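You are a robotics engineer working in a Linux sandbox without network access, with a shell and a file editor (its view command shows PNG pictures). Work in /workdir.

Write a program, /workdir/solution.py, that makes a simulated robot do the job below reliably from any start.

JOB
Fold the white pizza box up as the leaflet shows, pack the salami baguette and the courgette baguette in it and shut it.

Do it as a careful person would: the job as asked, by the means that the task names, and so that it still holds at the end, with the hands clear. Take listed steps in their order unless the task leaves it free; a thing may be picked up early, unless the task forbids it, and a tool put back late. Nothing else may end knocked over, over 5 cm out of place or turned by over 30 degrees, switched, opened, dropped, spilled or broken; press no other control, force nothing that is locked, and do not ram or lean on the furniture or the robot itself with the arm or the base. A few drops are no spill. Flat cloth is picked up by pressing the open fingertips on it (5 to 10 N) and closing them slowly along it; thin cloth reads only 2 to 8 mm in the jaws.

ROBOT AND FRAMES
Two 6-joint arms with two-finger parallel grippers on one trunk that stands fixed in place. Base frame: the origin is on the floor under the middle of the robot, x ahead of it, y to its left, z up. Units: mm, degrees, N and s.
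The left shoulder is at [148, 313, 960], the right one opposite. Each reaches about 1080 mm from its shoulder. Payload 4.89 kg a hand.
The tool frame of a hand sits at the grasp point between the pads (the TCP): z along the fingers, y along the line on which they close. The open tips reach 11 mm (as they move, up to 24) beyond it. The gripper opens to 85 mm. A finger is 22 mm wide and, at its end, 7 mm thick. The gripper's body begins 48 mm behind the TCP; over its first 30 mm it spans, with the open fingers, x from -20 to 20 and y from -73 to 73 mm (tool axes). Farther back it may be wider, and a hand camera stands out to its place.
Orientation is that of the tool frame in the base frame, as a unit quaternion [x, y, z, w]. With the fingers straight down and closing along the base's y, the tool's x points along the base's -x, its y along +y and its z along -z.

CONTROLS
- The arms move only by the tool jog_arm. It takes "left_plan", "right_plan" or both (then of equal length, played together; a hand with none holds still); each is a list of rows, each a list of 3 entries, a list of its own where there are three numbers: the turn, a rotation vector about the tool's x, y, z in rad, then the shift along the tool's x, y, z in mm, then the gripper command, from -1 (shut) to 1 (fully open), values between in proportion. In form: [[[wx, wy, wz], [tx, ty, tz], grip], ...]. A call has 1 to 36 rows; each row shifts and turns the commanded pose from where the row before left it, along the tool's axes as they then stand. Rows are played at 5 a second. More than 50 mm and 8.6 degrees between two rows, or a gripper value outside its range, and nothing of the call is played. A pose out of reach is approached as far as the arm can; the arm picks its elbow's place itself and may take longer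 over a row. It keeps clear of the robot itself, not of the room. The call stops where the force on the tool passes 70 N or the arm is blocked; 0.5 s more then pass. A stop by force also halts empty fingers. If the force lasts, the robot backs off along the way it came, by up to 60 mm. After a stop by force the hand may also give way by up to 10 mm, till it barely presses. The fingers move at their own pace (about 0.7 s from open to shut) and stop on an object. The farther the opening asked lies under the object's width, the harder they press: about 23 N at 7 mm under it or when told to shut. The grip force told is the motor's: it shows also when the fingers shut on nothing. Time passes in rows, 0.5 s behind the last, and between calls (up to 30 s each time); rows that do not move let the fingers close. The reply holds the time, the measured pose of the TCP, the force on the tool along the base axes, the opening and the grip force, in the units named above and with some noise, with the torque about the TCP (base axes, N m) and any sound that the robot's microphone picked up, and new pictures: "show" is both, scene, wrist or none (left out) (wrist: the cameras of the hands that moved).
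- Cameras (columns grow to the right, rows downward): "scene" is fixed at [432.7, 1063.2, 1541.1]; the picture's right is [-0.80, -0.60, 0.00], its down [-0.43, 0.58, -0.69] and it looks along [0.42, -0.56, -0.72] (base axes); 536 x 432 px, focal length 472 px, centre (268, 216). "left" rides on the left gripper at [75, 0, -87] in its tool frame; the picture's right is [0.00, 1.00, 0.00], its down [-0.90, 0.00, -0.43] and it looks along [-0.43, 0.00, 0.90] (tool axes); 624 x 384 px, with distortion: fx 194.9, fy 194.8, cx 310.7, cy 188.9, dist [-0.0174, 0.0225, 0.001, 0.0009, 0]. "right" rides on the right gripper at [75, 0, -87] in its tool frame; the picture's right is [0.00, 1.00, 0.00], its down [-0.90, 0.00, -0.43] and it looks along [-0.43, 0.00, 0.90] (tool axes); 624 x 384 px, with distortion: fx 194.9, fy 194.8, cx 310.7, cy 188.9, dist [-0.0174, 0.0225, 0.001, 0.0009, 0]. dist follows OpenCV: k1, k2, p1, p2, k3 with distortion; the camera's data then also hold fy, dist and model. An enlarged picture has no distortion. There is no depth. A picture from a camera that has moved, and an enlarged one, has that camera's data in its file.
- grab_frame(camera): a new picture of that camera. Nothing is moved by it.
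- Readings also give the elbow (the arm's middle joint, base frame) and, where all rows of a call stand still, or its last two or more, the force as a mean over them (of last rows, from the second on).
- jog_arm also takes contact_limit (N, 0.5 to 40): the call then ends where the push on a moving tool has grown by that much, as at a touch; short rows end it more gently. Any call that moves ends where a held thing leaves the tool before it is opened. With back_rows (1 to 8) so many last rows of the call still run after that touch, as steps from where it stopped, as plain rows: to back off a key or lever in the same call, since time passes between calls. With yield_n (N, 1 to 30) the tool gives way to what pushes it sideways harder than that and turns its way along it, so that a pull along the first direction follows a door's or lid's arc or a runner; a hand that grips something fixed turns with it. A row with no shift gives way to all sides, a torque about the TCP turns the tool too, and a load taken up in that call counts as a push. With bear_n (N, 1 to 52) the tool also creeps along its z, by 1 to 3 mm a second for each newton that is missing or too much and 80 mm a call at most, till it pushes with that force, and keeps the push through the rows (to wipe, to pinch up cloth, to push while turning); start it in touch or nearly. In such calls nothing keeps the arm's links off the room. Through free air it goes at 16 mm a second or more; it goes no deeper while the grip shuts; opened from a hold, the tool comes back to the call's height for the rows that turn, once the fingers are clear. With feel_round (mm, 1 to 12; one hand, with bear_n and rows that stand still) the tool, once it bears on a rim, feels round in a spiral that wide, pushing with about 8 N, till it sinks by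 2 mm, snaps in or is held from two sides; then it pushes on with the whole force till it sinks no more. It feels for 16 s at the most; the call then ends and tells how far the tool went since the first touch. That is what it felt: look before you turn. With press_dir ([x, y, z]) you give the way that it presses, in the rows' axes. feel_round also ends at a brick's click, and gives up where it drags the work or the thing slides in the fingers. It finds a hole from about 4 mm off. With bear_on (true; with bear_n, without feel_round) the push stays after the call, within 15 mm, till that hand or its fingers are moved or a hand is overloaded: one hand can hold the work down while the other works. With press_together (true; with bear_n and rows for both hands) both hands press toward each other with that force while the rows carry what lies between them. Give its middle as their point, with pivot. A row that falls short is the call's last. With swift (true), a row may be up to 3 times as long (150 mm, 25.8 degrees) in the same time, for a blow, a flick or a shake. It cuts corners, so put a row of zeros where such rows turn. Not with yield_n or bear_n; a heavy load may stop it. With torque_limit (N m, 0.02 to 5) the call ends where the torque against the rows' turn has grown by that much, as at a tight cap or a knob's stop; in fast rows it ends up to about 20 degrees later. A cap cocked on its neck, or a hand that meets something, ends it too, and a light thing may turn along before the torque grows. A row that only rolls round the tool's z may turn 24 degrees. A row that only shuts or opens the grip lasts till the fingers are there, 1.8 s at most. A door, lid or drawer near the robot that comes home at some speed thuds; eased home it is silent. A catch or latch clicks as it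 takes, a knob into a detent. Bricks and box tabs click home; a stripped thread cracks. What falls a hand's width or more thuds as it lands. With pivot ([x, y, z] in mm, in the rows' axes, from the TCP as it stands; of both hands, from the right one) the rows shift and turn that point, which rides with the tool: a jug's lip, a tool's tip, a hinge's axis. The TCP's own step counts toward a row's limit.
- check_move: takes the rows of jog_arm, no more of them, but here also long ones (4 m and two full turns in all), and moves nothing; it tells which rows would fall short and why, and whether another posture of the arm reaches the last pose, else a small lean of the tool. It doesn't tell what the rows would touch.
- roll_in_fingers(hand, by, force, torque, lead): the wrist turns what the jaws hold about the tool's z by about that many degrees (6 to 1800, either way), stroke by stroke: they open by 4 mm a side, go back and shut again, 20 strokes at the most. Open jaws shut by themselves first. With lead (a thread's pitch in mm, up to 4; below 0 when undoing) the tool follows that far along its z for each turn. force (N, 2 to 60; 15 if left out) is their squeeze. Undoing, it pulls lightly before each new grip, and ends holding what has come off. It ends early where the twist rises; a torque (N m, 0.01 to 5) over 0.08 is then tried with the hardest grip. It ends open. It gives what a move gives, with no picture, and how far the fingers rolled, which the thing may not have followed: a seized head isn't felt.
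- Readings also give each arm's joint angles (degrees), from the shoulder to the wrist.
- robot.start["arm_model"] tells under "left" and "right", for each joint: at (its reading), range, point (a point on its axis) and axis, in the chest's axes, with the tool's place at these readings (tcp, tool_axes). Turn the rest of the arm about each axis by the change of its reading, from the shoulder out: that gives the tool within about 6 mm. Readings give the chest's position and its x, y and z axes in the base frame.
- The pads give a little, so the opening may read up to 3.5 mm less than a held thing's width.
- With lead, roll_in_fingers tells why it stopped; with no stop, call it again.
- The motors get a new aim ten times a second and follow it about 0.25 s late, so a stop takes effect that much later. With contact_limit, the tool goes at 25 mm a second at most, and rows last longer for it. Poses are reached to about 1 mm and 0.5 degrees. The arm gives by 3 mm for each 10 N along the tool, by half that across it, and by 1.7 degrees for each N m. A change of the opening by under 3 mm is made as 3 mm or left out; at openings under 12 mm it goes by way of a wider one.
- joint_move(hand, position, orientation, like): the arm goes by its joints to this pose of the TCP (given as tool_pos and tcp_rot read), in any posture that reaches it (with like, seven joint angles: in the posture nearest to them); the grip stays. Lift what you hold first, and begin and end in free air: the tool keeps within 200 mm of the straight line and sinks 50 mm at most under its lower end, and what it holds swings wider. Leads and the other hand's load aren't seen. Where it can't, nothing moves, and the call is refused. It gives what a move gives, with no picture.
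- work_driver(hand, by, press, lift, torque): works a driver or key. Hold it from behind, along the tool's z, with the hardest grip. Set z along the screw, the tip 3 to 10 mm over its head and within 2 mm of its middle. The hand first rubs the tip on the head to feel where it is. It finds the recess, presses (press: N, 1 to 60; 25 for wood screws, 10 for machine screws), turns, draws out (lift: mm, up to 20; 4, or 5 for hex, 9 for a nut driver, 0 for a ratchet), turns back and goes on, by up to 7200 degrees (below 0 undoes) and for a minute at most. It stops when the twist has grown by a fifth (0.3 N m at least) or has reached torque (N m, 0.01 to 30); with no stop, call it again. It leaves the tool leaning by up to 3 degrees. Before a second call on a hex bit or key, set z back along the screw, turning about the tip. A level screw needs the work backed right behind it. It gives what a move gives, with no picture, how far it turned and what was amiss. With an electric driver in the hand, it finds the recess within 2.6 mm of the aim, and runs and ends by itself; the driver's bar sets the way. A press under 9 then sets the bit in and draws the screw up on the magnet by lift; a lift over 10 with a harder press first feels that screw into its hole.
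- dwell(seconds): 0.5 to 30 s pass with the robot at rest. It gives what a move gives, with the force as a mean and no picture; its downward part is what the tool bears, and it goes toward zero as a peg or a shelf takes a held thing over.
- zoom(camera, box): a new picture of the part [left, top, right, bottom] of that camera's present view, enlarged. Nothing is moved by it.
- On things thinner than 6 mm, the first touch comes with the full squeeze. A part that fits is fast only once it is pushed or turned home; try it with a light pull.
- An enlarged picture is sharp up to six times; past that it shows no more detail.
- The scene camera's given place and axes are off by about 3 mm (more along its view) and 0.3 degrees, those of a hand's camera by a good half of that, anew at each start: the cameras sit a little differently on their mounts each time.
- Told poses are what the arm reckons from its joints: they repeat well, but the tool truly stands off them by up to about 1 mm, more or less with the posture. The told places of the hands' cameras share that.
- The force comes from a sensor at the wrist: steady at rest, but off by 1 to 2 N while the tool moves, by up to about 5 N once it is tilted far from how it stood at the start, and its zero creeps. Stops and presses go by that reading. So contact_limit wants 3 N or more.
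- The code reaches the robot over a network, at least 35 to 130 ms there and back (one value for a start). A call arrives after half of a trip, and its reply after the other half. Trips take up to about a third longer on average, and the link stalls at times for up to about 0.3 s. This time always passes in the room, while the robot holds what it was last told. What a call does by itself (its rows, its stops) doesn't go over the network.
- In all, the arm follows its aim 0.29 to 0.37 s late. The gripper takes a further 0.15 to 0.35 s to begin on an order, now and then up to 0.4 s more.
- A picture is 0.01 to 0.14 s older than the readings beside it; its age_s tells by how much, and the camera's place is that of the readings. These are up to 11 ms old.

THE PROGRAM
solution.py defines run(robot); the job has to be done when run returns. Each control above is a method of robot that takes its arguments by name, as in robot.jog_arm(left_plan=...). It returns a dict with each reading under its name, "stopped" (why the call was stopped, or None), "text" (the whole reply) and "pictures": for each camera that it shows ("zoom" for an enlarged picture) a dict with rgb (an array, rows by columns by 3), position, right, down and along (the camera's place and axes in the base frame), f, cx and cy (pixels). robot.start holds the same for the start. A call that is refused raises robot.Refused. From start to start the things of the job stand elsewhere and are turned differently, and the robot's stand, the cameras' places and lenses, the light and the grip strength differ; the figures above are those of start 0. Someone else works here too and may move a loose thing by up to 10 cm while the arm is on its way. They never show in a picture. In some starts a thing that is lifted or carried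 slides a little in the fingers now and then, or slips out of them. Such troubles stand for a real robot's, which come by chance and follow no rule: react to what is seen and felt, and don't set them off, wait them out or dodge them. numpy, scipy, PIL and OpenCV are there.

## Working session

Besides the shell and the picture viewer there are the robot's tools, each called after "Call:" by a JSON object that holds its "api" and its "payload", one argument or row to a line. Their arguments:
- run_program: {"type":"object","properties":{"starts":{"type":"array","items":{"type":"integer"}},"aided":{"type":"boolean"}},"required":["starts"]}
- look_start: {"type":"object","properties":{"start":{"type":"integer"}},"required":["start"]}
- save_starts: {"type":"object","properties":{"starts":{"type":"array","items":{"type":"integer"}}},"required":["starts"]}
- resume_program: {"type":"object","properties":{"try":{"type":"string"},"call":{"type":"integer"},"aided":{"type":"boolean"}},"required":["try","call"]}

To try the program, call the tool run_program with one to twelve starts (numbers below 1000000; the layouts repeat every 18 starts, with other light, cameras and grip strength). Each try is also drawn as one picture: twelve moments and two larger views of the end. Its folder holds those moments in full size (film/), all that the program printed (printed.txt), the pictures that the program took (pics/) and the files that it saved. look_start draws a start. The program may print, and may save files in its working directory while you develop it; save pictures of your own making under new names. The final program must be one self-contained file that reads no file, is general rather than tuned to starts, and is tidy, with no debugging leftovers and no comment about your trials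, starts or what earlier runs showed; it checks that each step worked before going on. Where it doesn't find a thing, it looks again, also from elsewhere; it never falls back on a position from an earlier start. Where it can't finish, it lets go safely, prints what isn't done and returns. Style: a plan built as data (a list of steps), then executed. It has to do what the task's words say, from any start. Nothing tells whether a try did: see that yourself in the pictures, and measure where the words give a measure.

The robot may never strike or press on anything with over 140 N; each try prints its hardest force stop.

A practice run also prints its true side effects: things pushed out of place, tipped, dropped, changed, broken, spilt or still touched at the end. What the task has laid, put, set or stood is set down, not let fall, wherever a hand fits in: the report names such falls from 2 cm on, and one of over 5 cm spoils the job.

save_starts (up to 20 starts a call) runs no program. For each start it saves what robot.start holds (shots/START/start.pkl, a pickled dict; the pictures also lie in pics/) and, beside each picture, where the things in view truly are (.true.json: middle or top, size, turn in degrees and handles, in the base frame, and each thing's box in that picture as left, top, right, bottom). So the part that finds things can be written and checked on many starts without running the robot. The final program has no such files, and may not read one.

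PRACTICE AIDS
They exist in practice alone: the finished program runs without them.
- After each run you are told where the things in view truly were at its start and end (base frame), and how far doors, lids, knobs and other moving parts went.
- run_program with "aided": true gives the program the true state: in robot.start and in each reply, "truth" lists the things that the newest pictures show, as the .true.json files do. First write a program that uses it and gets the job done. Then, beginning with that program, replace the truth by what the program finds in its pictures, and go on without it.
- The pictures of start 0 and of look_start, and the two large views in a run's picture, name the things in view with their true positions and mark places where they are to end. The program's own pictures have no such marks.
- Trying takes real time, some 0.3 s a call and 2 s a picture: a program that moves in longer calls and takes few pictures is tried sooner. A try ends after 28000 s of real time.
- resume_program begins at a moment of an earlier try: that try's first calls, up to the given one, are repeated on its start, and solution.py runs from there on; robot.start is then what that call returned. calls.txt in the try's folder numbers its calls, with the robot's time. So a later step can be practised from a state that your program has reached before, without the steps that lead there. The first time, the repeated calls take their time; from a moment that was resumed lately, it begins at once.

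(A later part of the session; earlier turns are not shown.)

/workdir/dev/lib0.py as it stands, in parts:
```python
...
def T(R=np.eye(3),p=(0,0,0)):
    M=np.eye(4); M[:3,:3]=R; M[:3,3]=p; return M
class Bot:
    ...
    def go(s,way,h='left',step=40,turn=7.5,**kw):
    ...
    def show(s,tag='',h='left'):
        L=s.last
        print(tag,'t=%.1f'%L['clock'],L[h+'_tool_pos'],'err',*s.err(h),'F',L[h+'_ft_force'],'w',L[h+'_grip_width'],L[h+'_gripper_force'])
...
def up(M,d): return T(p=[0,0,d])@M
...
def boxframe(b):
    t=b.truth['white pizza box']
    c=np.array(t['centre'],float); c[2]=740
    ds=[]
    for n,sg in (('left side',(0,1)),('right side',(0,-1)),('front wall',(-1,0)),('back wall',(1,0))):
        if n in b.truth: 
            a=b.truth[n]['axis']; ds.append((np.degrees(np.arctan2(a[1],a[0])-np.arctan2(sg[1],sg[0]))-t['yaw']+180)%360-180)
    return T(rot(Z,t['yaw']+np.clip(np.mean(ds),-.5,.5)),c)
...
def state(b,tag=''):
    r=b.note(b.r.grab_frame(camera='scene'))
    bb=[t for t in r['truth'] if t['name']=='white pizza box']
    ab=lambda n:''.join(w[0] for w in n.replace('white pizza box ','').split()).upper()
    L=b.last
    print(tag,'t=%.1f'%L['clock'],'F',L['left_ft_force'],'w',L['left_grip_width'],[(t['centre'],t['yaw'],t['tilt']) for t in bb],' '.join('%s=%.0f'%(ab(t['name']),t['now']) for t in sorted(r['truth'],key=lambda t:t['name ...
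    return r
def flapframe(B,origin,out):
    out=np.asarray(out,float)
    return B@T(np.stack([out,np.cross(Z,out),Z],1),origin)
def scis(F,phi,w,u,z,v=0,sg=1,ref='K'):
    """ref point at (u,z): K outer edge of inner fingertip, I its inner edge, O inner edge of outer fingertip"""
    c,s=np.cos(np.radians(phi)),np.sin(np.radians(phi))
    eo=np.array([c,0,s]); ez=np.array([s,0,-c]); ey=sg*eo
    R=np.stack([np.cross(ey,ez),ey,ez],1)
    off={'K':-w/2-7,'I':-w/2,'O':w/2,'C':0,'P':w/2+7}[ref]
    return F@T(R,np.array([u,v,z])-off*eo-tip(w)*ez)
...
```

View /workdir/runs/012_start15/shots.png

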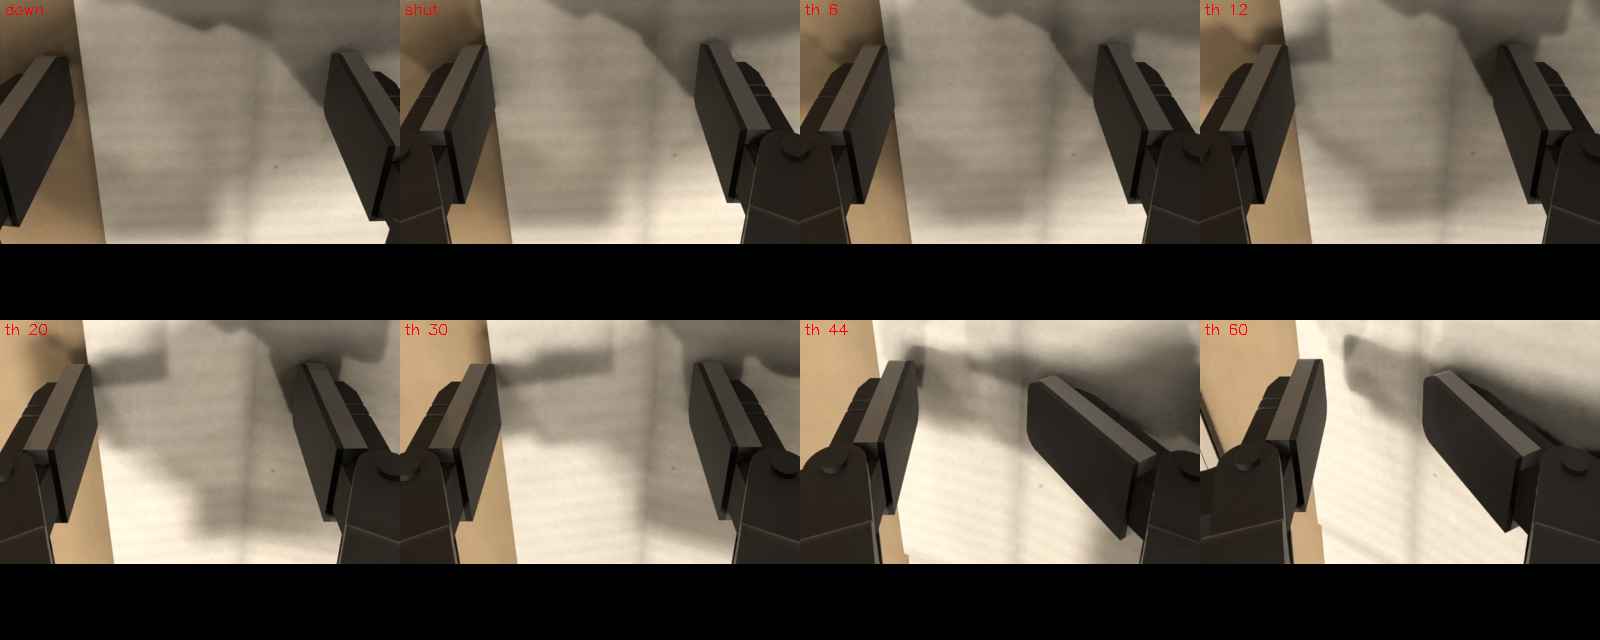

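```bash
cd /workdir; cat > dev/ops.py <<'EOF'
def sind(a): return np.sin(np.radians(a))
def cosd(a): return np.cos(np.radians(a))
def hold(n): return [(None,None)]*n
def scissor(b,F,sg,L=48,th0=0,th1=55,d=14,press=(13,6),under=8,log=()):
    s=L*sind(th0)
    def geo(th):
        D=np.array([L*cosd(th)+d,L*sind(th)-3]); w=np.sqrt(D@D-s*s)
        return np.degrees(np.arctan2(D[1],D[0])-np.arctan2(s,w)),w-7
    p0,w0=geo(th0)
    M=scis(F,p0,w0+8,-d-4,3,sg=sg)
    b.go([(up(M,70),w0+8),(up(M,4),w0+8),(up(M,-press[0]),w0+8,3)]+hold(1))
    if log: b.show('down')
    b.go([(up(scis(F,p0,w0,-d,3,sg=sg),-press[0]),w0-under)]+hold(3))
    if log: b.show('shut')
    way=[]
    for th in list(np.arange(th0+2.5,th1,2.5))+[th1]:
        phi,w=geo(th); pr=np.interp(th-th0,[8,32],press)
        way.append((up(scis(F,phi,w,-d,3,sg=sg),-pr),w-under))
        if th==th1 or (log and len(way)==log):
            b.go(way); way=[]; state(b,' th %d wgeo %.0f gf %.0f'%(th,w,b.last['left_gripper_force']))
    M=up(b.cmd['left'],pr+2)
    b.go([(M,None,4),(M,w+22)]+hold(3)+[(M@T(p=[0,0,-50]),None)]); state(b,'released')
def panel(F,th,r,v=0,sg=1,w=3,rel=0):
    """tool along the flap standing at th, fingertips r from the hinge"""
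    return scis(F,th-90+rel,w,r*cosd(th),1.5+r*sind(th),v,sg,'C')
def overbend(b,F,sg,th0,th1,L=48,r=16,log=0):
    t=max(th0,70)
    a=t-th0
    w=3+2*(L-r)*sind(a)/2+20
    mid=(L+r)/2
    M=scis(F,t-90,w,mid*cosd(th0)-14*cosd(t),max(1.5+mid*sind(th0)-14*sind(t),2+(w/2+7)*cosd(t)),0,sg,'C')
    b.go([(M@T(p=[0,0,-50]),w),(M,w,10),(panel(F,t,r,sg=sg),0,3)]+hold(4)); state(b,'gripped')
    for t1 in (list(np.arange(t+log,th1,log)) if log else [])+[th1]:
        b.go([(panel(F,x,r,sg=sg),0) for x in np.linspace(t,t1,int((t1-t)/5)+2)[1:]]); t=t1; state(b,' bent %d'%t1)
    back=t-24
    b.go([(panel(F,x,r,sg=sg),0) for x in np.linspace(t,back,6)[1:]]+[(None,25)]+hold(3)+[(panel(F,back,r+60,sg=sg),25)]); state(b,'released')
EOF
cat > dev/e8.py <<'EOF'
def run(robot):
    b=Bot(robot)
    for n,x,sg in (('left side',-1,1),('right side',1,-1)):
        Fr=lambda:flapframe(boxframe(b),[91.5*x,0,0],X*x)
        scissor(b,Fr(),sg,log=6)
        t=b.truth[n]['now']
        if t<8: continue
        scissor(b,Fr(),sg,th0=t,th1=t+50,d=11,press=(7,5),under=6,log=7)
        overbend(b,Fr(),sg,b.truth[n]['now'],122,log=20)
        print(b.truth[n])
EOF
cat dev/lib0.py dev/ops.py dev/e8.py > solution.py
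```

```text
(no output)
```

Call:
{"api": "run_program", "payload": {
  "starts": [15],
  "aided": true
}}

```text
start 15: the program ran to its end; ended at 44 s after 27 calls; force stops 0; side effects: none; picture: runs/013_start15/film.png
truly, at the start (base frame, mm): white pizza box middle [757.0, 511.0, 741.0], turned -10.0 degrees; salami baguette middle [891.0, 214.0, 763.0], turned 115.0 degrees; white pizza box inside top [757.0, 513.0, 743.0], turned -10.0 degrees; courgette baguette middle [804.0, 182.0, 763.0], turned 107.0 degrees; white pizza box left side middle [643.0, 531.0, 741.0], turned to 0.0 degrees (shut 90.0, open 0.0); white pizza box left front ear middle [622.0, 411.0, 741.0], turned to -0.0 degrees (shut 90.0, open 0.0); white pizza box left back ear middle [664.0, 650.0, 741.0], turned to 0.0 degrees (shut 90.0, open 0.0); white pizza box front wall middle [736.0, 392.0, 741.0], turned to -0.0 degrees (shut 90.0, open 0.0); white pizza box back wall middle [778.0, 630.0, 741.0], turned to -0.0 degrees (shut 90.0, open 0.0); white pizza box wall top middle [731.0, 365.0, 741.0], turned to -0.0 degrees (shut 90.0, open 0.0); white pizza box left lid wing middle [694.0, 766.0, 741.0], turned to 0.0 degrees (shut 90.0, open 0.0); white pizza box inner wall middle [727.0, 339.0, 741.0], turned to 0.0 degrees (shut 90.0, open 0.0); white pizza box lid middle [798.0, 744.0, 741.0], turned to 0.0 degrees (shut 90.0, open 0.0)
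truly, at the end (base frame, mm): white pizza box middle [759.0, 512.0, 742.0], turned -10.0 degrees; salami baguette middle [891.0, 214.0, 763.0], turned 115.0 degrees; white pizza box inside top [759.0, 514.0, 743.0], turned -10.0 degrees; courgette baguette middle [804.0, 182.0, 763.0], turned 107.0 degrees; white pizza box right side middle [873.0, 492.0, 742.0], turned to 0.0 degrees (shut 90.0, open 0.0); white pizza box right back ear middle [894.0, 610.0, 742.0], turned to 0.0 degrees (shut 90.0, open 0.0); white pizza box right front ear middle [851.0, 371.0, 742.0], turned to 0.2 degrees (shut 90.0, open 0.0); white pizza box front wall middle [738.0, 393.0, 742.0], turned to 0.1 degrees (shut 90.0, open 0.0); white pizza box back wall middle [780.0, 631.0, 741.0], turned to -0.0 degrees (shut 90.0, open 0.0); white pizza box wall top middle [733.0, 366.0, 742.0], turned to -0.0 degrees (shut 90.0, open 0.0); white pizza box left side middle [645.0, 533.0, 743.0], turned to 4.2 degrees (shut 90.0, open 0.0); white pizza box inner wall middle [728.0, 340.0, 742.0], turned to -0.0 degrees (shut 90.0, open 0.0); white pizza box left back ear middle [667.0, 651.0, 743.0], turned to 0.0 degrees (shut 90.0, open 0.0); white pizza box left front ear middle [624.0, 412.0, 743.0], turned to -0.0 degrees (shut 90.0, open 0.0); white pizza box right lid wing middle [905.0, 729.0, 742.0], turned to 0.0 degrees (shut 90.0, open 0.0); white pizza box lid middle [801.0, 745.0, 741.0], turned to 0.0 degrees (shut 90.0, open 0.0)
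truly, parts that move: white pizza box left side turns from 90 (shut) to 0 (open) degrees: 0 at the start, 0 to 9.4 on the way, 4.2 at the end; white pizza box left front ear turns from 90 (shut) to 0 (open) degrees: -0 at the start, -0 to -0 on the way, -0 at the end; white pizza box left back ear turns from 90 (shut) to 0 (open) degrees: 0 at the start, 0 to 0 on the way, 0 at the end; white pizza box front wall turns from 90 (shut) to 0 (open) degrees: -0 at the start, -0 to 0.1 on the way, 0.1 at the end; white pizza box back wall turns from 90 (shut) to 0 (open) degrees: -0 at the start, -0 to 0.1 on the way, -0 at the end; white pizza box wall top turns from 90 (shut) to 0 (open) degrees: -0 at the start, -0 to -0 on the way, -0 at the end; white pizza box left lid wing turns from 90 (shut) to 0 (open) degrees: 0 at the start, 0 to 0 on the way, 0 at the end; white pizza box inner wall turns from 90 (shut) to 0 (open) degrees: 0 at the start, 0 to 0 on the way, -0 at the end
down t=5.5 [646.5, 530.1, 758.7] err [0.7, -0.0, 12.3] [-0.4, -0.1, -0.1] F [-5.6, -2.9, 28.9] w 66.5 10.6
STOPPED stopped in row 4 (left hand): the held thing left the tool; the commanded pose is now the 
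shut t=9.4 [646.8, 531.1, 762.0] err [1.1, 1.0, 13.5] [-0.9, -0.4, -0.1] F [-4.3, 1.4, 34.4] w 49.9 8.2
 th 15 wgeo 54 gf 17 t=11.4 F [-5.8, 2.9, 23.8] w 49.2 [([761.0, 512.0, 741.0], -10.0, 0)] LS=9
STOPPED stopped in row 6 (left hand): the held thing left the tool; the commanded pose is now the 
 th 30 wgeo 52 gf 1 t=15.7 F [0.2, -1.0, 2.9] w 45.3 [([764.0, 510.0, 741.0], -10.0, 0)] LS=4
 th 45 wgeo 50 gf 0 t=17.9 F [-0.8, 0.7, 1.2] w 42.3 [([764.0, 510.0, 741.0], -10.0, 0)] LS=4
 th 55 wgeo 48 gf 0 t=20.4 F [-0.1, 0.5, 2.2] w 39.6 [([765.0, 510.0, 741.0], -10.0, 0)] LS=4
released t=23.5 F [-0.8, -0.6, -0.8] w 70.4 [([767.0, 510.0, 742.0], -10.0, 0)] LS=4
down t=27.5 [880.5, 491.0, 759.1] err [2.3, 0.1, 12.7] [0.3, -0.3, -0.1] F [-1.0, -0.7, 22.9] w 64.9 8.9
shut t=30.7 [881.4, 491.1, 762.6] err [3.1, 0.2, 14.1] [0.6, -0.1, -0.1] F [0.8, -1.4, 24.5] w 48.3 6.1
 th 15 wgeo 54 gf 12 t=32.8 F [5.3, -1.1, 14.7] w 48.3 [([765.0, 510.0, 741.0], -9.0, 0)] LS=4 RS=10
STOPPED stopped in row 6 (left hand): the held thing left the tool; the commanded pose is now the 
 th 30 wgeo 52 gf 1 t=36.2 F [-1.6, 0.6, 6.1] w 45.3 [([764.0, 511.0, 741.0], -9.0, 0)] LS=4
 th 45 wgeo 50 gf 0 t=38.4 F [0.3, -0.6, 4.0] w 42.3 [([764.0, 511.0, 741.0], -9.0, 0)] LS=4
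 th 55 wgeo 48 gf 0 t=40.9 F [0.1, 0.0, 4.5] w 39.6 [([763.0, 511.0, 741.0], -10.0, 0)] LS=4
released t=44.1 F [0.4, 0.5, 0.9] w 70.4 [([759.0, 512.0, 742.0], -10.0, 0)] LS=4
```

```bash
cd /workdir; ls; ls runs dev; cat dev/lib0.py; cat dev/ops.py; cat dev/e8.py
```

```text
dev
pics
runs
shots
solution.py
start0
dev:
e1.py
e2.py
e3.py
e4.py
e5.py
e6.py
e7.py
e8.py
gshow.py
kin.py
lib0.py
maps.py
ops.py
rect.py

runs:
002_start13
003_start13
004_start14
005_start13
006_start10
007_start10
008_start14
009_start10
010_start10
011_start15
012_start15
013_start15
import numpy as np, json, pickle, time
from PIL import Image
from scipy.spatial.transform import Rotation as Rot

def rot(axis,deg):
    a=np.asarray(axis,float); return Rot.from_rotvec(a/np.linalg.norm(a)*np.radians(deg)).as_matrix()
X,Y,Z=np.eye(3)
DOWN=np.diag([-1.,1,-1])
def T(R=np.eye(3),p=(0,0,0)):
    M=np.eye(4); M[:3,:3]=R; M[:3,3]=p; return M
class Bot:
    def __init__(s,robot):
        s.r=robot; s.last=dict(robot.start); s.truth={}; s.note(robot.start)
        if 'left_tool_pos' not in s.last: s.note(robot.dwell(seconds=.5))
        s.grip={h:s.last[h+'_grip_width'] for h in('left','right')}
        s.cmd={h:s.pose(h) for h in('left','right')}
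    def note(s,r):
        if 'left_tool_pos' in r or 'right_tool_pos' in r: s.last={**s.last,**r}
        for t in r.get('truth',[]) or []: s.truth[t['name'].replace('white pizza box ','')]=t
        return r
    def pose(s,h='left'):
        return T(Rot.from_quat(s.last[h+'_tcp_rot']).as_matrix(),s.last[h+'_tool_pos'])
    def path(s,h,way,step,turn):
        cur=s.cmd[h]; g0=s.grip[h]; out=[]
        for w in way:
            M,g=w[:2]
            if M is None: M=cur
            if g is None: g=g0
            st=w[2] if len(w)>2 else step
            rv=Rot.from_matrix(cur[:3,:3].T@M[:3,:3]).as_rotvec(); d=M[:3,3]-cur[:3,3]
            n=max(1,int(np.ceil(max(np.linalg.norm(d)/st,np.degrees(np.linalg.norm(rv))/turn)-1e-6)))
            for i in range(1,n+1):
                out.append((T(cur[:3,:3]@Rot.from_rotvec(rv*i/n).as_matrix(),cur[:3,3]+d*i/n),g0+(g-g0)*i/n))
            cur=M; g0=g
        return out
    def rows(s,h,path):
        cur=s.cmd[h]; out=[]
        for M,g in path:
            D=np.linalg.inv(cur)@M; cur=M
            out.append([Rot.from_matrix(D[:3,:3]).as_rotvec().tolist(),D[:3,3].tolist(),float(np.clip(g/42.5-1,-1,1))])
        return out
    def go(s,way,h='left',step=40,turn=7.5,**kw):
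        P=s.path(h,way,step,turn)
        while P:
            c,P=P[:36],P[36:]
            r=s.note(s.r.jog_arm(**{h+'_plan':s.rows(h,c)},**kw))
            s.cmd[h],s.grip[h]=c[-1]
            if r['stopped'] or 'bear_n' in kw or 'yield_n' in kw: s.cmd[h]=s.pose(h)
            if r['stopped']:
                print('STOPPED',r['stopped'][:90])
                if 'held thing' in r['stopped']:
                    k=int(r['stopped'].split('row ')[1].split()[0]); P=c[k-1:]+P; continue
                break
        return r
    def err(s,h='left'):
        D=np.linalg.inv(s.cmd[h])@s.pose(h)
        return np.round(s.pose(h)[:3,3]-s.cmd[h][:3,3],1).tolist(),np.round(np.degrees(Rot.from_matrix(D[:3,:3]).as_rotvec()),1).tolist()
    def show(s,tag='',h='left'):
        L=s.last
        print(tag,'t=%.1f'%L['clock'],L[h+'_tool_pos'],'err',*s.err(h),'F',L[h+'_ft_force'],'w',L[h+'_grip_width'],L[h+'_gripper_force'])
    def force(s,h='left',t=1):
        return np.array(s.note(s.r.dwell(seconds=t))[h+'_mean force'])
def lean(az,tilt,roll=0):
    """fingers point towards azimuth az, tilted from the vertical; roll 0: closing direction level, camera underneath"""
    return rot(Z,az)@rot(Y,-tilt)@DOWN@rot(Z,roll)
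def at(R,p,off):
    return T(R,np.asarray(p,float)-R@np.asarray(off,float))
def up(M,d): return T(p=[0,0,d])@M
def tip(w):
    return 11+np.sqrt(57.5**2-(37-(85.2-w)/2)**2)-44.0
def boxframe(b):
    t=b.truth['white pizza box']
    c=np.array(t['centre'],float); c[2]=740
    ds=[]
    for n,sg in (('left side',(0,1)),('right side',(0,-1)),('front wall',(-1,0)),('back wall',(1,0))):
        if n in b.truth: 
            a=b.truth[n]['axis']; ds.append((np.degrees(np.arctan2(a[1],a[0])-np.arctan2(sg[1],sg[0]))-t['yaw']+180)%360-180)
    return T(rot(Z,t['yaw']+np.clip(np.mean(ds),-.5,.5)),c)
def about(p,axis,deg):
    R=rot(axis,deg); p=np.asarray(p,float)
    return T(R,p-R@p)
def state(b,tag=''):
    r=b.note(b.r.grab_frame(camera='scene'))
    bb=[t for t in r['truth'] if t['name']=='white pizza box']
    ab=lambda n:''.join(w[0] for w in n.replace('white pizza box ','').split()).upper()
    L=b.last
    print(tag,'t=%.1f'%L['clock'],'F',L['left_ft_force'],'w',L['left_grip_width'],[(t['centre'],t['yaw'],t['tilt']) for t in bb],' '.join('%s=%.0f'%(ab(t['name']),t['now']) for t in sorted(r['truth'],key=lambda t:t['name']) if 'now' in t and abs(t['now'])>.6))
    return r
def flapframe(B,origin,out):
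    out=np.asarray(out,float)
    return B@T(np.stack([out,np.cross(Z,out),Z],1),origin)
def scis(F,phi,w,u,z,v=0,sg=1,ref='K'):
    """ref point at (u,z): K outer edge of inner fingertip, I its inner edge, O inner edge of outer fingertip"""
    c,s=np.cos(np.radians(phi)),np.sin(np.radians(phi))
    eo=np.array([c,0,s]); ez=np.array([s,0,-c]); ey=sg*eo
    R=np.stack([np.cross(ey,ez),ey,ez],1)
    off={'K':-w/2-7,'I':-w/2,'O':w/2,'C':0,'P':w/2+7}[ref]
    return F@T(R,np.array([u,v,z])-off*eo-tip(w)*ez)
SHOTS=[]
def snap(b,h='left',box=(225,190,400,300),tag=''):
    import cv2
    im=b.note(b.r.zoom(camera=h,box=list(box)))['pictures']['zoom']['rgb']
    im=cv2.resize(im,(400,int(400*im.shape[0]/im.shape[1])),interpolation=cv2.INTER_AREA)
    im=np.ascontiguousarray(np.pad(im[:320],((0,max(0,320-len(im))),(0,0),(0,0))))
    cv2.putText(im,tag,(4,14),0,.5,(255,0,0),1)
    SHOTS.append(im)
    ims=SHOTS+[0*im]*(-len(SHOTS)%4)
    Image.fromarray(np.vstack([np.hstack(ims[i:i+4]) for i in range(0,len(ims),4)])).save('shots.png')
def snap_scene(b,P,r=150,tag=''):
    sc=b.r.start['pictures'].get('scene') if 'scene' in b.r.start.get('pictures',{}) else None
    if sc is None:
        if not hasattr(b,'sc'): b.sc=b.r.grab_frame(camera='scene')['pictures']['scene']
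        sc=b.sc
    c=np.asarray(P,float)[:3]-sc['position']; z=c@sc['along']
    u=sc['cx']+sc['f']*(c@sc['right'])/z; v=sc['cy']+sc['f']*(c@sc['down'])/z; k=sc['f']*r/z
    snap(b,'scene',[int(max(0,u-k)),int(max(0,v-.8*k)),int(min(536,u+k)),int(min(432,v+.8*k))],tag)
def sind(a): return np.sin(np.radians(a))
def cosd(a): return np.cos(np.radians(a))
def hold(n): return [(None,None)]*n
def scissor(b,F,sg,L=48,th0=0,th1=55,d=14,press=(13,6),under=8,log=()):
    s=L*sind(th0)
    def geo(th):
        D=np.array([L*cosd(th)+d,L*sind(th)-3]); w=np.sqrt(D@D-s*s)
        return np.degrees(np.arctan2(D[1],D[0])-np.arctan2(s,w)),w-7
    p0,w0=geo(th0)
    M=scis(F,p0,w0+8,-d-4,3,sg=sg)
    b.go([(up(M,70),w0+8),(up(M,4),w0+8),(up(M,-press[0]),w0+8,3)]+hold(1))
    if log: b.show('down')
    b.go([(up(scis(F,p0,w0,-d,3,sg=sg),-press[0]),w0-under)]+hold(3))
    if log: b.show('shut')
    way=[]
    for th in list(np.arange(th0+2.5,th1,2.5))+[th1]:
        phi,w=geo(th); pr=np.interp(th-th0,[8,32],press)
        way.append((up(scis(F,phi,w,-d,3,sg=sg),-pr),w-under))
        if th==th1 or (log and len(way)==log):
            b.go(way); way=[]; state(b,' th %d wgeo %.0f gf %.0f'%(th,w,b.last['left_gripper_force']))
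    M=up(b.cmd['left'],pr+2)
    b.go([(M,None,4),(M,w+22)]+hold(3)+[(M@T(p=[0,0,-50]),None)]); state(b,'released')
def panel(F,th,r,v=0,sg=1,w=3,rel=0):
    """tool along the flap standing at th, fingertips r from the hinge"""
    return scis(F,th-90+rel,w,r*cosd(th),1.5+r*sind(th),v,sg,'C')
def overbend(b,F,sg,th0,th1,L=48,r=16,log=0):
    t=max(th0,70)
    a=t-th0
    w=3+2*(L-r)*sind(a)/2+20
    mid=(L+r)/2
    M=scis(F,t-90,w,mid*cosd(th0)-14*cosd(t),max(1.5+mid*sind(th0)-14*sind(t),2+(w/2+7)*cosd(t)),0,sg,'C')
    b.go([(M@T(p=[0,0,-50]),w),(M,w,10),(panel(F,t,r,sg=sg),0,3)]+hold(4)); state(b,'gripped')
    for t1 in (list(np.arange(t+log,th1,log)) if log else [])+[th1]:
        b.go([(panel(F,x,r,sg=sg),0) for x in np.linspace(t,t1,int((t1-t)/5)+2)[1:]]); t=t1; state(b,' bent %d'%t1)
    back=t-24
    b.go([(panel(F,x,r,sg=sg),0) for x in np.linspace(t,back,6)[1:]]+[(None,25)]+hold(3)+[(panel(F,back,r+60,sg=sg),25)]); state(b,'released')
def run(robot):
    b=Bot(robot)
    for n,x,sg in (('left side',-1,1),('right side',1,-1)):
        Fr=lambda:flapframe(boxframe(b),[91.5*x,0,0],X*x)
        scissor(b,Fr(),sg,log=6)
        t=b.truth[n]['now']
        if t<8: continue
        scissor(b,Fr(),sg,th0=t,th1=t+50,d=11,press=(7,5),under=6,log=7)
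        overbend(b,Fr(),sg,b.truth[n]['now'],122,log=20)
        print(b.truth[n])
```

View /workdir/start0/pics/000_scene.png

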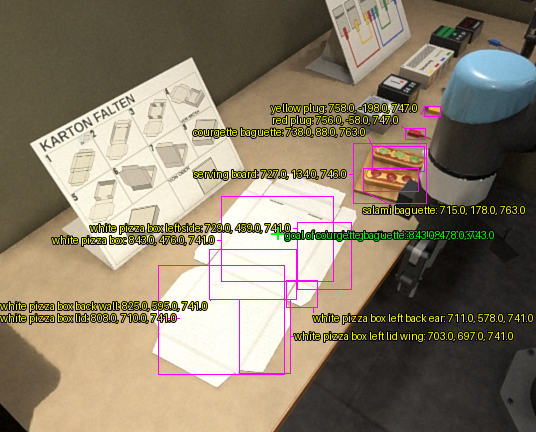

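```bash
cd /workdir; ls shots/0 shots/0/pics pics 2>/dev/null | head -40; python3 -c "
import json,glob
f=sorted(glob.glob('shots/0/**/*.true.json',recursive=True))
print(f)
seen=set()
for g in f:
  for t in json.load(open(g)) if isinstance(json.load(open(g)),list) else json.load(open(g))['things']:
    if t['name'] in seen: continue
    seen.add(t['name']); print(t)
" | cut -c1-520; ls runs/002_start13 runs/002_start13/pics | head -50
```

```text
pics:

shots/0:
pics
start.pkl

shots/0/pics:
000_left.json
000_left.png
000_left.true.json
000_right.json
000_right.png
000_right.true.json
000_scene.json
000_scene.png
000_scene.true.json
['shots/0/pics/000_left.true.json', 'shots/0/pics/000_right.true.json', 'shots/0/pics/000_scene.true.json']
{'name': 'white pizza box', 'centre': [843.0, 476.0, 741.0], 'size': [183.0, 193.0, 3.0], 'yaw': 8.0, 'tilt': 0, 'foot_top_z': [740.0, 743.0], 'box': [231, 238, 302, 296]}
{'name': 'salami baguette', 'centre': [715.0, 178.0, 763.0], 'size': [132.0, 50.0, 22.0], 'yaw': -161.0, 'tilt': 0, 'foot_top_z': [752.0, 774.0], 'box': [85, 210, 148, 262]}
{'name': 'white pizza box inside', 'top': [843.0, 478.0, 743.0], 'size': [156.0, 156.0], 'yaw': 8.0}
{'name': 'courgette baguette', 'centre': [738.0, 88.0, 763.0], 'size': [132.0, 50.0, 22.0], 'yaw': -169.0, 'tilt': 0, 'foot_top_z': [752.0, 774.0], 'box': [44, 219, 112, 272]}
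{'name': 'white pizza box left back ear', 'centre': [711.0, 578.0, 741.0], 'handles': [[718.0, 600.0, 741.0]], 'moves': 'turns', 'axis': [0.99, 0.15, 0.0], 'pivot': [715.0, 551.0, 741.0], 'now': 0.0, 'shut_open': [90.0, 0.0], 'box': [284, 220, 311, 237]}
{'name': 'white pizza box left lid wing', 'centre': [703.0, 697.0, 741.0], 'handles': [[689.0, 706.0, 741.0]], 'moves': 'turns', 'axis': [-0.15, 0.99, 0.0], 'pivot': [722.0, 697.0, 741.0], 'now': 0.0, 'shut_open': [90.0, 0.0], 'box': [313, 214, 385, 237]}
{'name': 'red plug', 'centre': [756.0, -58.0, 747.0], 'size': [19.0, 14.0, 56.0], 'yaw': -81.0, 'tilt': 90, 'foot_top_z': [740.0, 754.0], 'box': [1, 239, 34, 260]}
{'name': 'white pizza box left side', 'centre': [729.0, 459.0, 741.0], 'moves': 'turns', 'axis': [-0.15, 0.99, 0.0], 'pivot': [753.0, 463.0, 741.0], 'now': 0.0, 'shut_open': [90.0, 0.0], 'box': [206, 221, 288, 243]}
{'name': 'serving board', 'centre': [727.0, 134.0, 746.0], 'size': [160.0, 200.0, 12.0], 'yaw': -166.0, 'tilt': 0, 'foot_top_z': [740.0, 752.0], 'box': [29, 196, 167, 274]}
{'name': 'yellow plug', 'centre': [758.0, -198.0, 747.0], 'size': [19.0, 14.0, 59.0], 'yaw': -81.0, 'tilt': 90, 'foot_top_z': [740.0, 754.0], 'box': [-101, 243, -48, 270]}
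{'name': 'white pizza box lid', 'centre': [808.0, 710.0, 741.0], 'moves': 'turns', 'axis': [0.99, 0.15, 0.0], 'pivot': [822.0, 619.0, 741.0], 'now': 0.0, 'shut_open': [90.0, 0.0], 'box': [310, 227, 387, 287]}
{'name': 'white pizza box back wall', 'centre': [825.0, 595.0, 741.0], 'moves': 'turns', 'axis': [0.99, 0.15, 0.0], 'pivot': [829.0, 572.0, 741.0], 'now': -0.0, 'shut_open': [90.0, 0.0], 'box': [289, 235, 320, 290]}
runs/002_start13:
calls.txt
film
film.png
pics
printed.txt
solution.py
z0.png
z1.png
z2.png
z3.png
z4.png
z5.png
z6.png

runs/002_start13/pics:
000_left.json
000_left.png
000_right.json
000_right.png
000_scene.json
000_scene.png
001_zoom.json
001_zoom.png
002_zoom.json
002_zoom.png
003_zoom.json
003_zoom.png
004_zoom.json
004_zoom.png
005_zoom.json
005_zoom.png
006_zoom.json
006_zoom.png
007_zoom.json
007_zoom.png
```

```bash
cd /workdir; python3 -c "
from PIL import Image
import glob
for f in sorted(glob.glob('runs/002_start13/z*.png'))+sorted(glob.glob('runs/003_start13/*.png')): print(f,Image.open(f).size)
"; ls /tmp/*.png 2>/dev/null; cat dev/kin.py dev/rect.py
```

```text
runs/002_start13/z0.png (536, 432)
runs/002_start13/z1.png (536, 432)
runs/002_start13/z2.png (536, 432)
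runs/002_start13/z3.png (536, 432)
runs/002_start13/z4.png (536, 432)
runs/002_start13/z5.png (536, 432)
runs/002_start13/z6.png (536, 432)
runs/003_start13/film.png (1280, 1000)
/tmp/blank.png
/tmp/g.png
/tmp/leaf.png
/tmp/m0.png
/tmp/m1.png
/tmp/maps.png
import numpy as np, pickle
from scipy.spatial.transform import Rotation as Rot
exec(open('/workdir/dev/lib0.py').read())
S0=pickle.load(open('/workdir/shots/0/start.pkl','rb'))
IDX=[0,1,3,4,5,6]
class Arm:
    def __init__(s,h):
        m=S0['arm_model'][h]
        s.at=np.array(m['at'])[IDX]; s.P=np.array(m['point'])[IDX]+[0,0,960]; s.A=np.array(m['axis'])[IDX]
        s.rng=np.array(m['range'])[IDX]
        s.M=T(np.array(m['tool_axes']).T,np.array(m['tcp'])+[0,0,960])
    def fk(s,q):
        G=np.eye(4); P=[];A=[]
        for i in range(6):
            P.append(G[:3,:3]@s.P[i]+G[:3,3]); A.append(G[:3,:3]@s.A[i])
            G=G@about(s.P[i],s.A[i],q[i]-s.at[i])
        return G@s.M,np.array(P),np.array(A)
    def ik(s,M,q=None,it=60):
        q=s.at.copy() if q is None else np.array(q,float)
        for _ in range(it):
            C,P,A=s.fk(q)
            e=np.r_[M[:3,3]-C[:3,3],200*Rot.from_matrix(M[:3,:3]@C[:3,:3].T).as_rotvec()]
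            if np.linalg.norm(e)<.05: break
            J=np.vstack([np.cross(A,C[:3,3]-P).T,200*A.T])
            dq=J.T@np.linalg.solve(J@J.T+25*np.eye(6),e)
            dq*=min(1,.25/np.abs(dq).max())
            q=np.clip(q+np.degrees(dq),s.rng[:,0],s.rng[:,1])
        return q,np.linalg.norm(e)
import numpy as np, cv2, pickle
from PIL import Image
def project(p,X):
    d=X-p['position']
    z=d@p['along']
    return np.stack([p['cx']+p['f']*(d@p['right'])/z,p['cy']+p['f']*(d@p['down'])/z],-1)
def ray(p,uv):
    d=p['along']+p['right']*(uv[0]-p['cx'])/p['f']+p['down']*(uv[1]-p['cy'])/p['f']
    return d/np.linalg.norm(d)
def mosaic(pics,X):
    out=np.zeros(X.shape[:2]+(3,),np.uint8); best=np.zeros(X.shape[:2])
    for p in pics:
        uv=project(p,X).astype(np.float32)
        h,w=p['rgb'].shape[:2]
        m=np.minimum(np.minimum(uv[...,0],w-1-uv[...,0]),np.minimum(uv[...,1],h-1-uv[...,1]))
        im=cv2.remap(p['rgb'],uv[...,0]-.5,uv[...,1]-.5,cv2.INTER_CUBIC)
        k=m>best
        out[k]=im[k]; best[k]=m[k]
    return out
if __name__=='__main__':
    zs=pickle.load(open('runs/003_start13/z.pkl','rb'))
    s=pickle.load(open('shots/13/start.pkl','rb'))['pictures']['scene']
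    import json
    z0={k:(np.array(v) if isinstance(v,list) else v) for k,v in json.load(open('runs/002_start13/pics/001_zoom.json')).items()}
    c=[(51,148),(333,8),(450,230),(236,423)]
    R=[ray(z0,u) for u in c]
    BL=z0['position']+R[3]*(742-z0['position'][2])/R[3][2]
    BR=z0['position']+R[2]*(742-z0['position'][2])/R[2][2]
    A=np.stack([R[0],-R[1]],1); t=np.linalg.lstsq(A,BL-BR,rcond=None)[0]
    TL=z0['position']+R[0]*t[0];TR=z0['position']+R[1]*t[1]
    print(BL,BR,TL,TR,np.linalg.norm(BL-BR),np.linalg.norm(TL-BL))
    W=1600;H=int(W*np.linalg.norm(TL-BL)/np.linalg.norm(BL-BR))
    u,v=np.meshgrid(np.linspace(0,1,W),np.linspace(0,1,H))
    X=TL+u[...,None]*(TR-TL)+v[...,None]*(BL-TL)
    Image.fromarray(mosaic(zs,X)).save('/tmp/leaf.png')
    zs=pickle.load(open('runs/003_start13/zb.pkl','rb'))
    a=np.radians(-3.3); ex=np.array([np.cos(a),np.sin(a),0]); ey=np.array([-np.sin(a),np.cos(a),0])
    yy,xx=np.meshgrid(np.arange(400,-230,-1/2.5),np.arange(160,-160,-1/2.5))
    X=np.array([853,483,743])+xx[...,None]*ex+yy[...,None]*ey
    Image.fromarray(mosaic(zs,X)).save('/tmp/blank.png')
```

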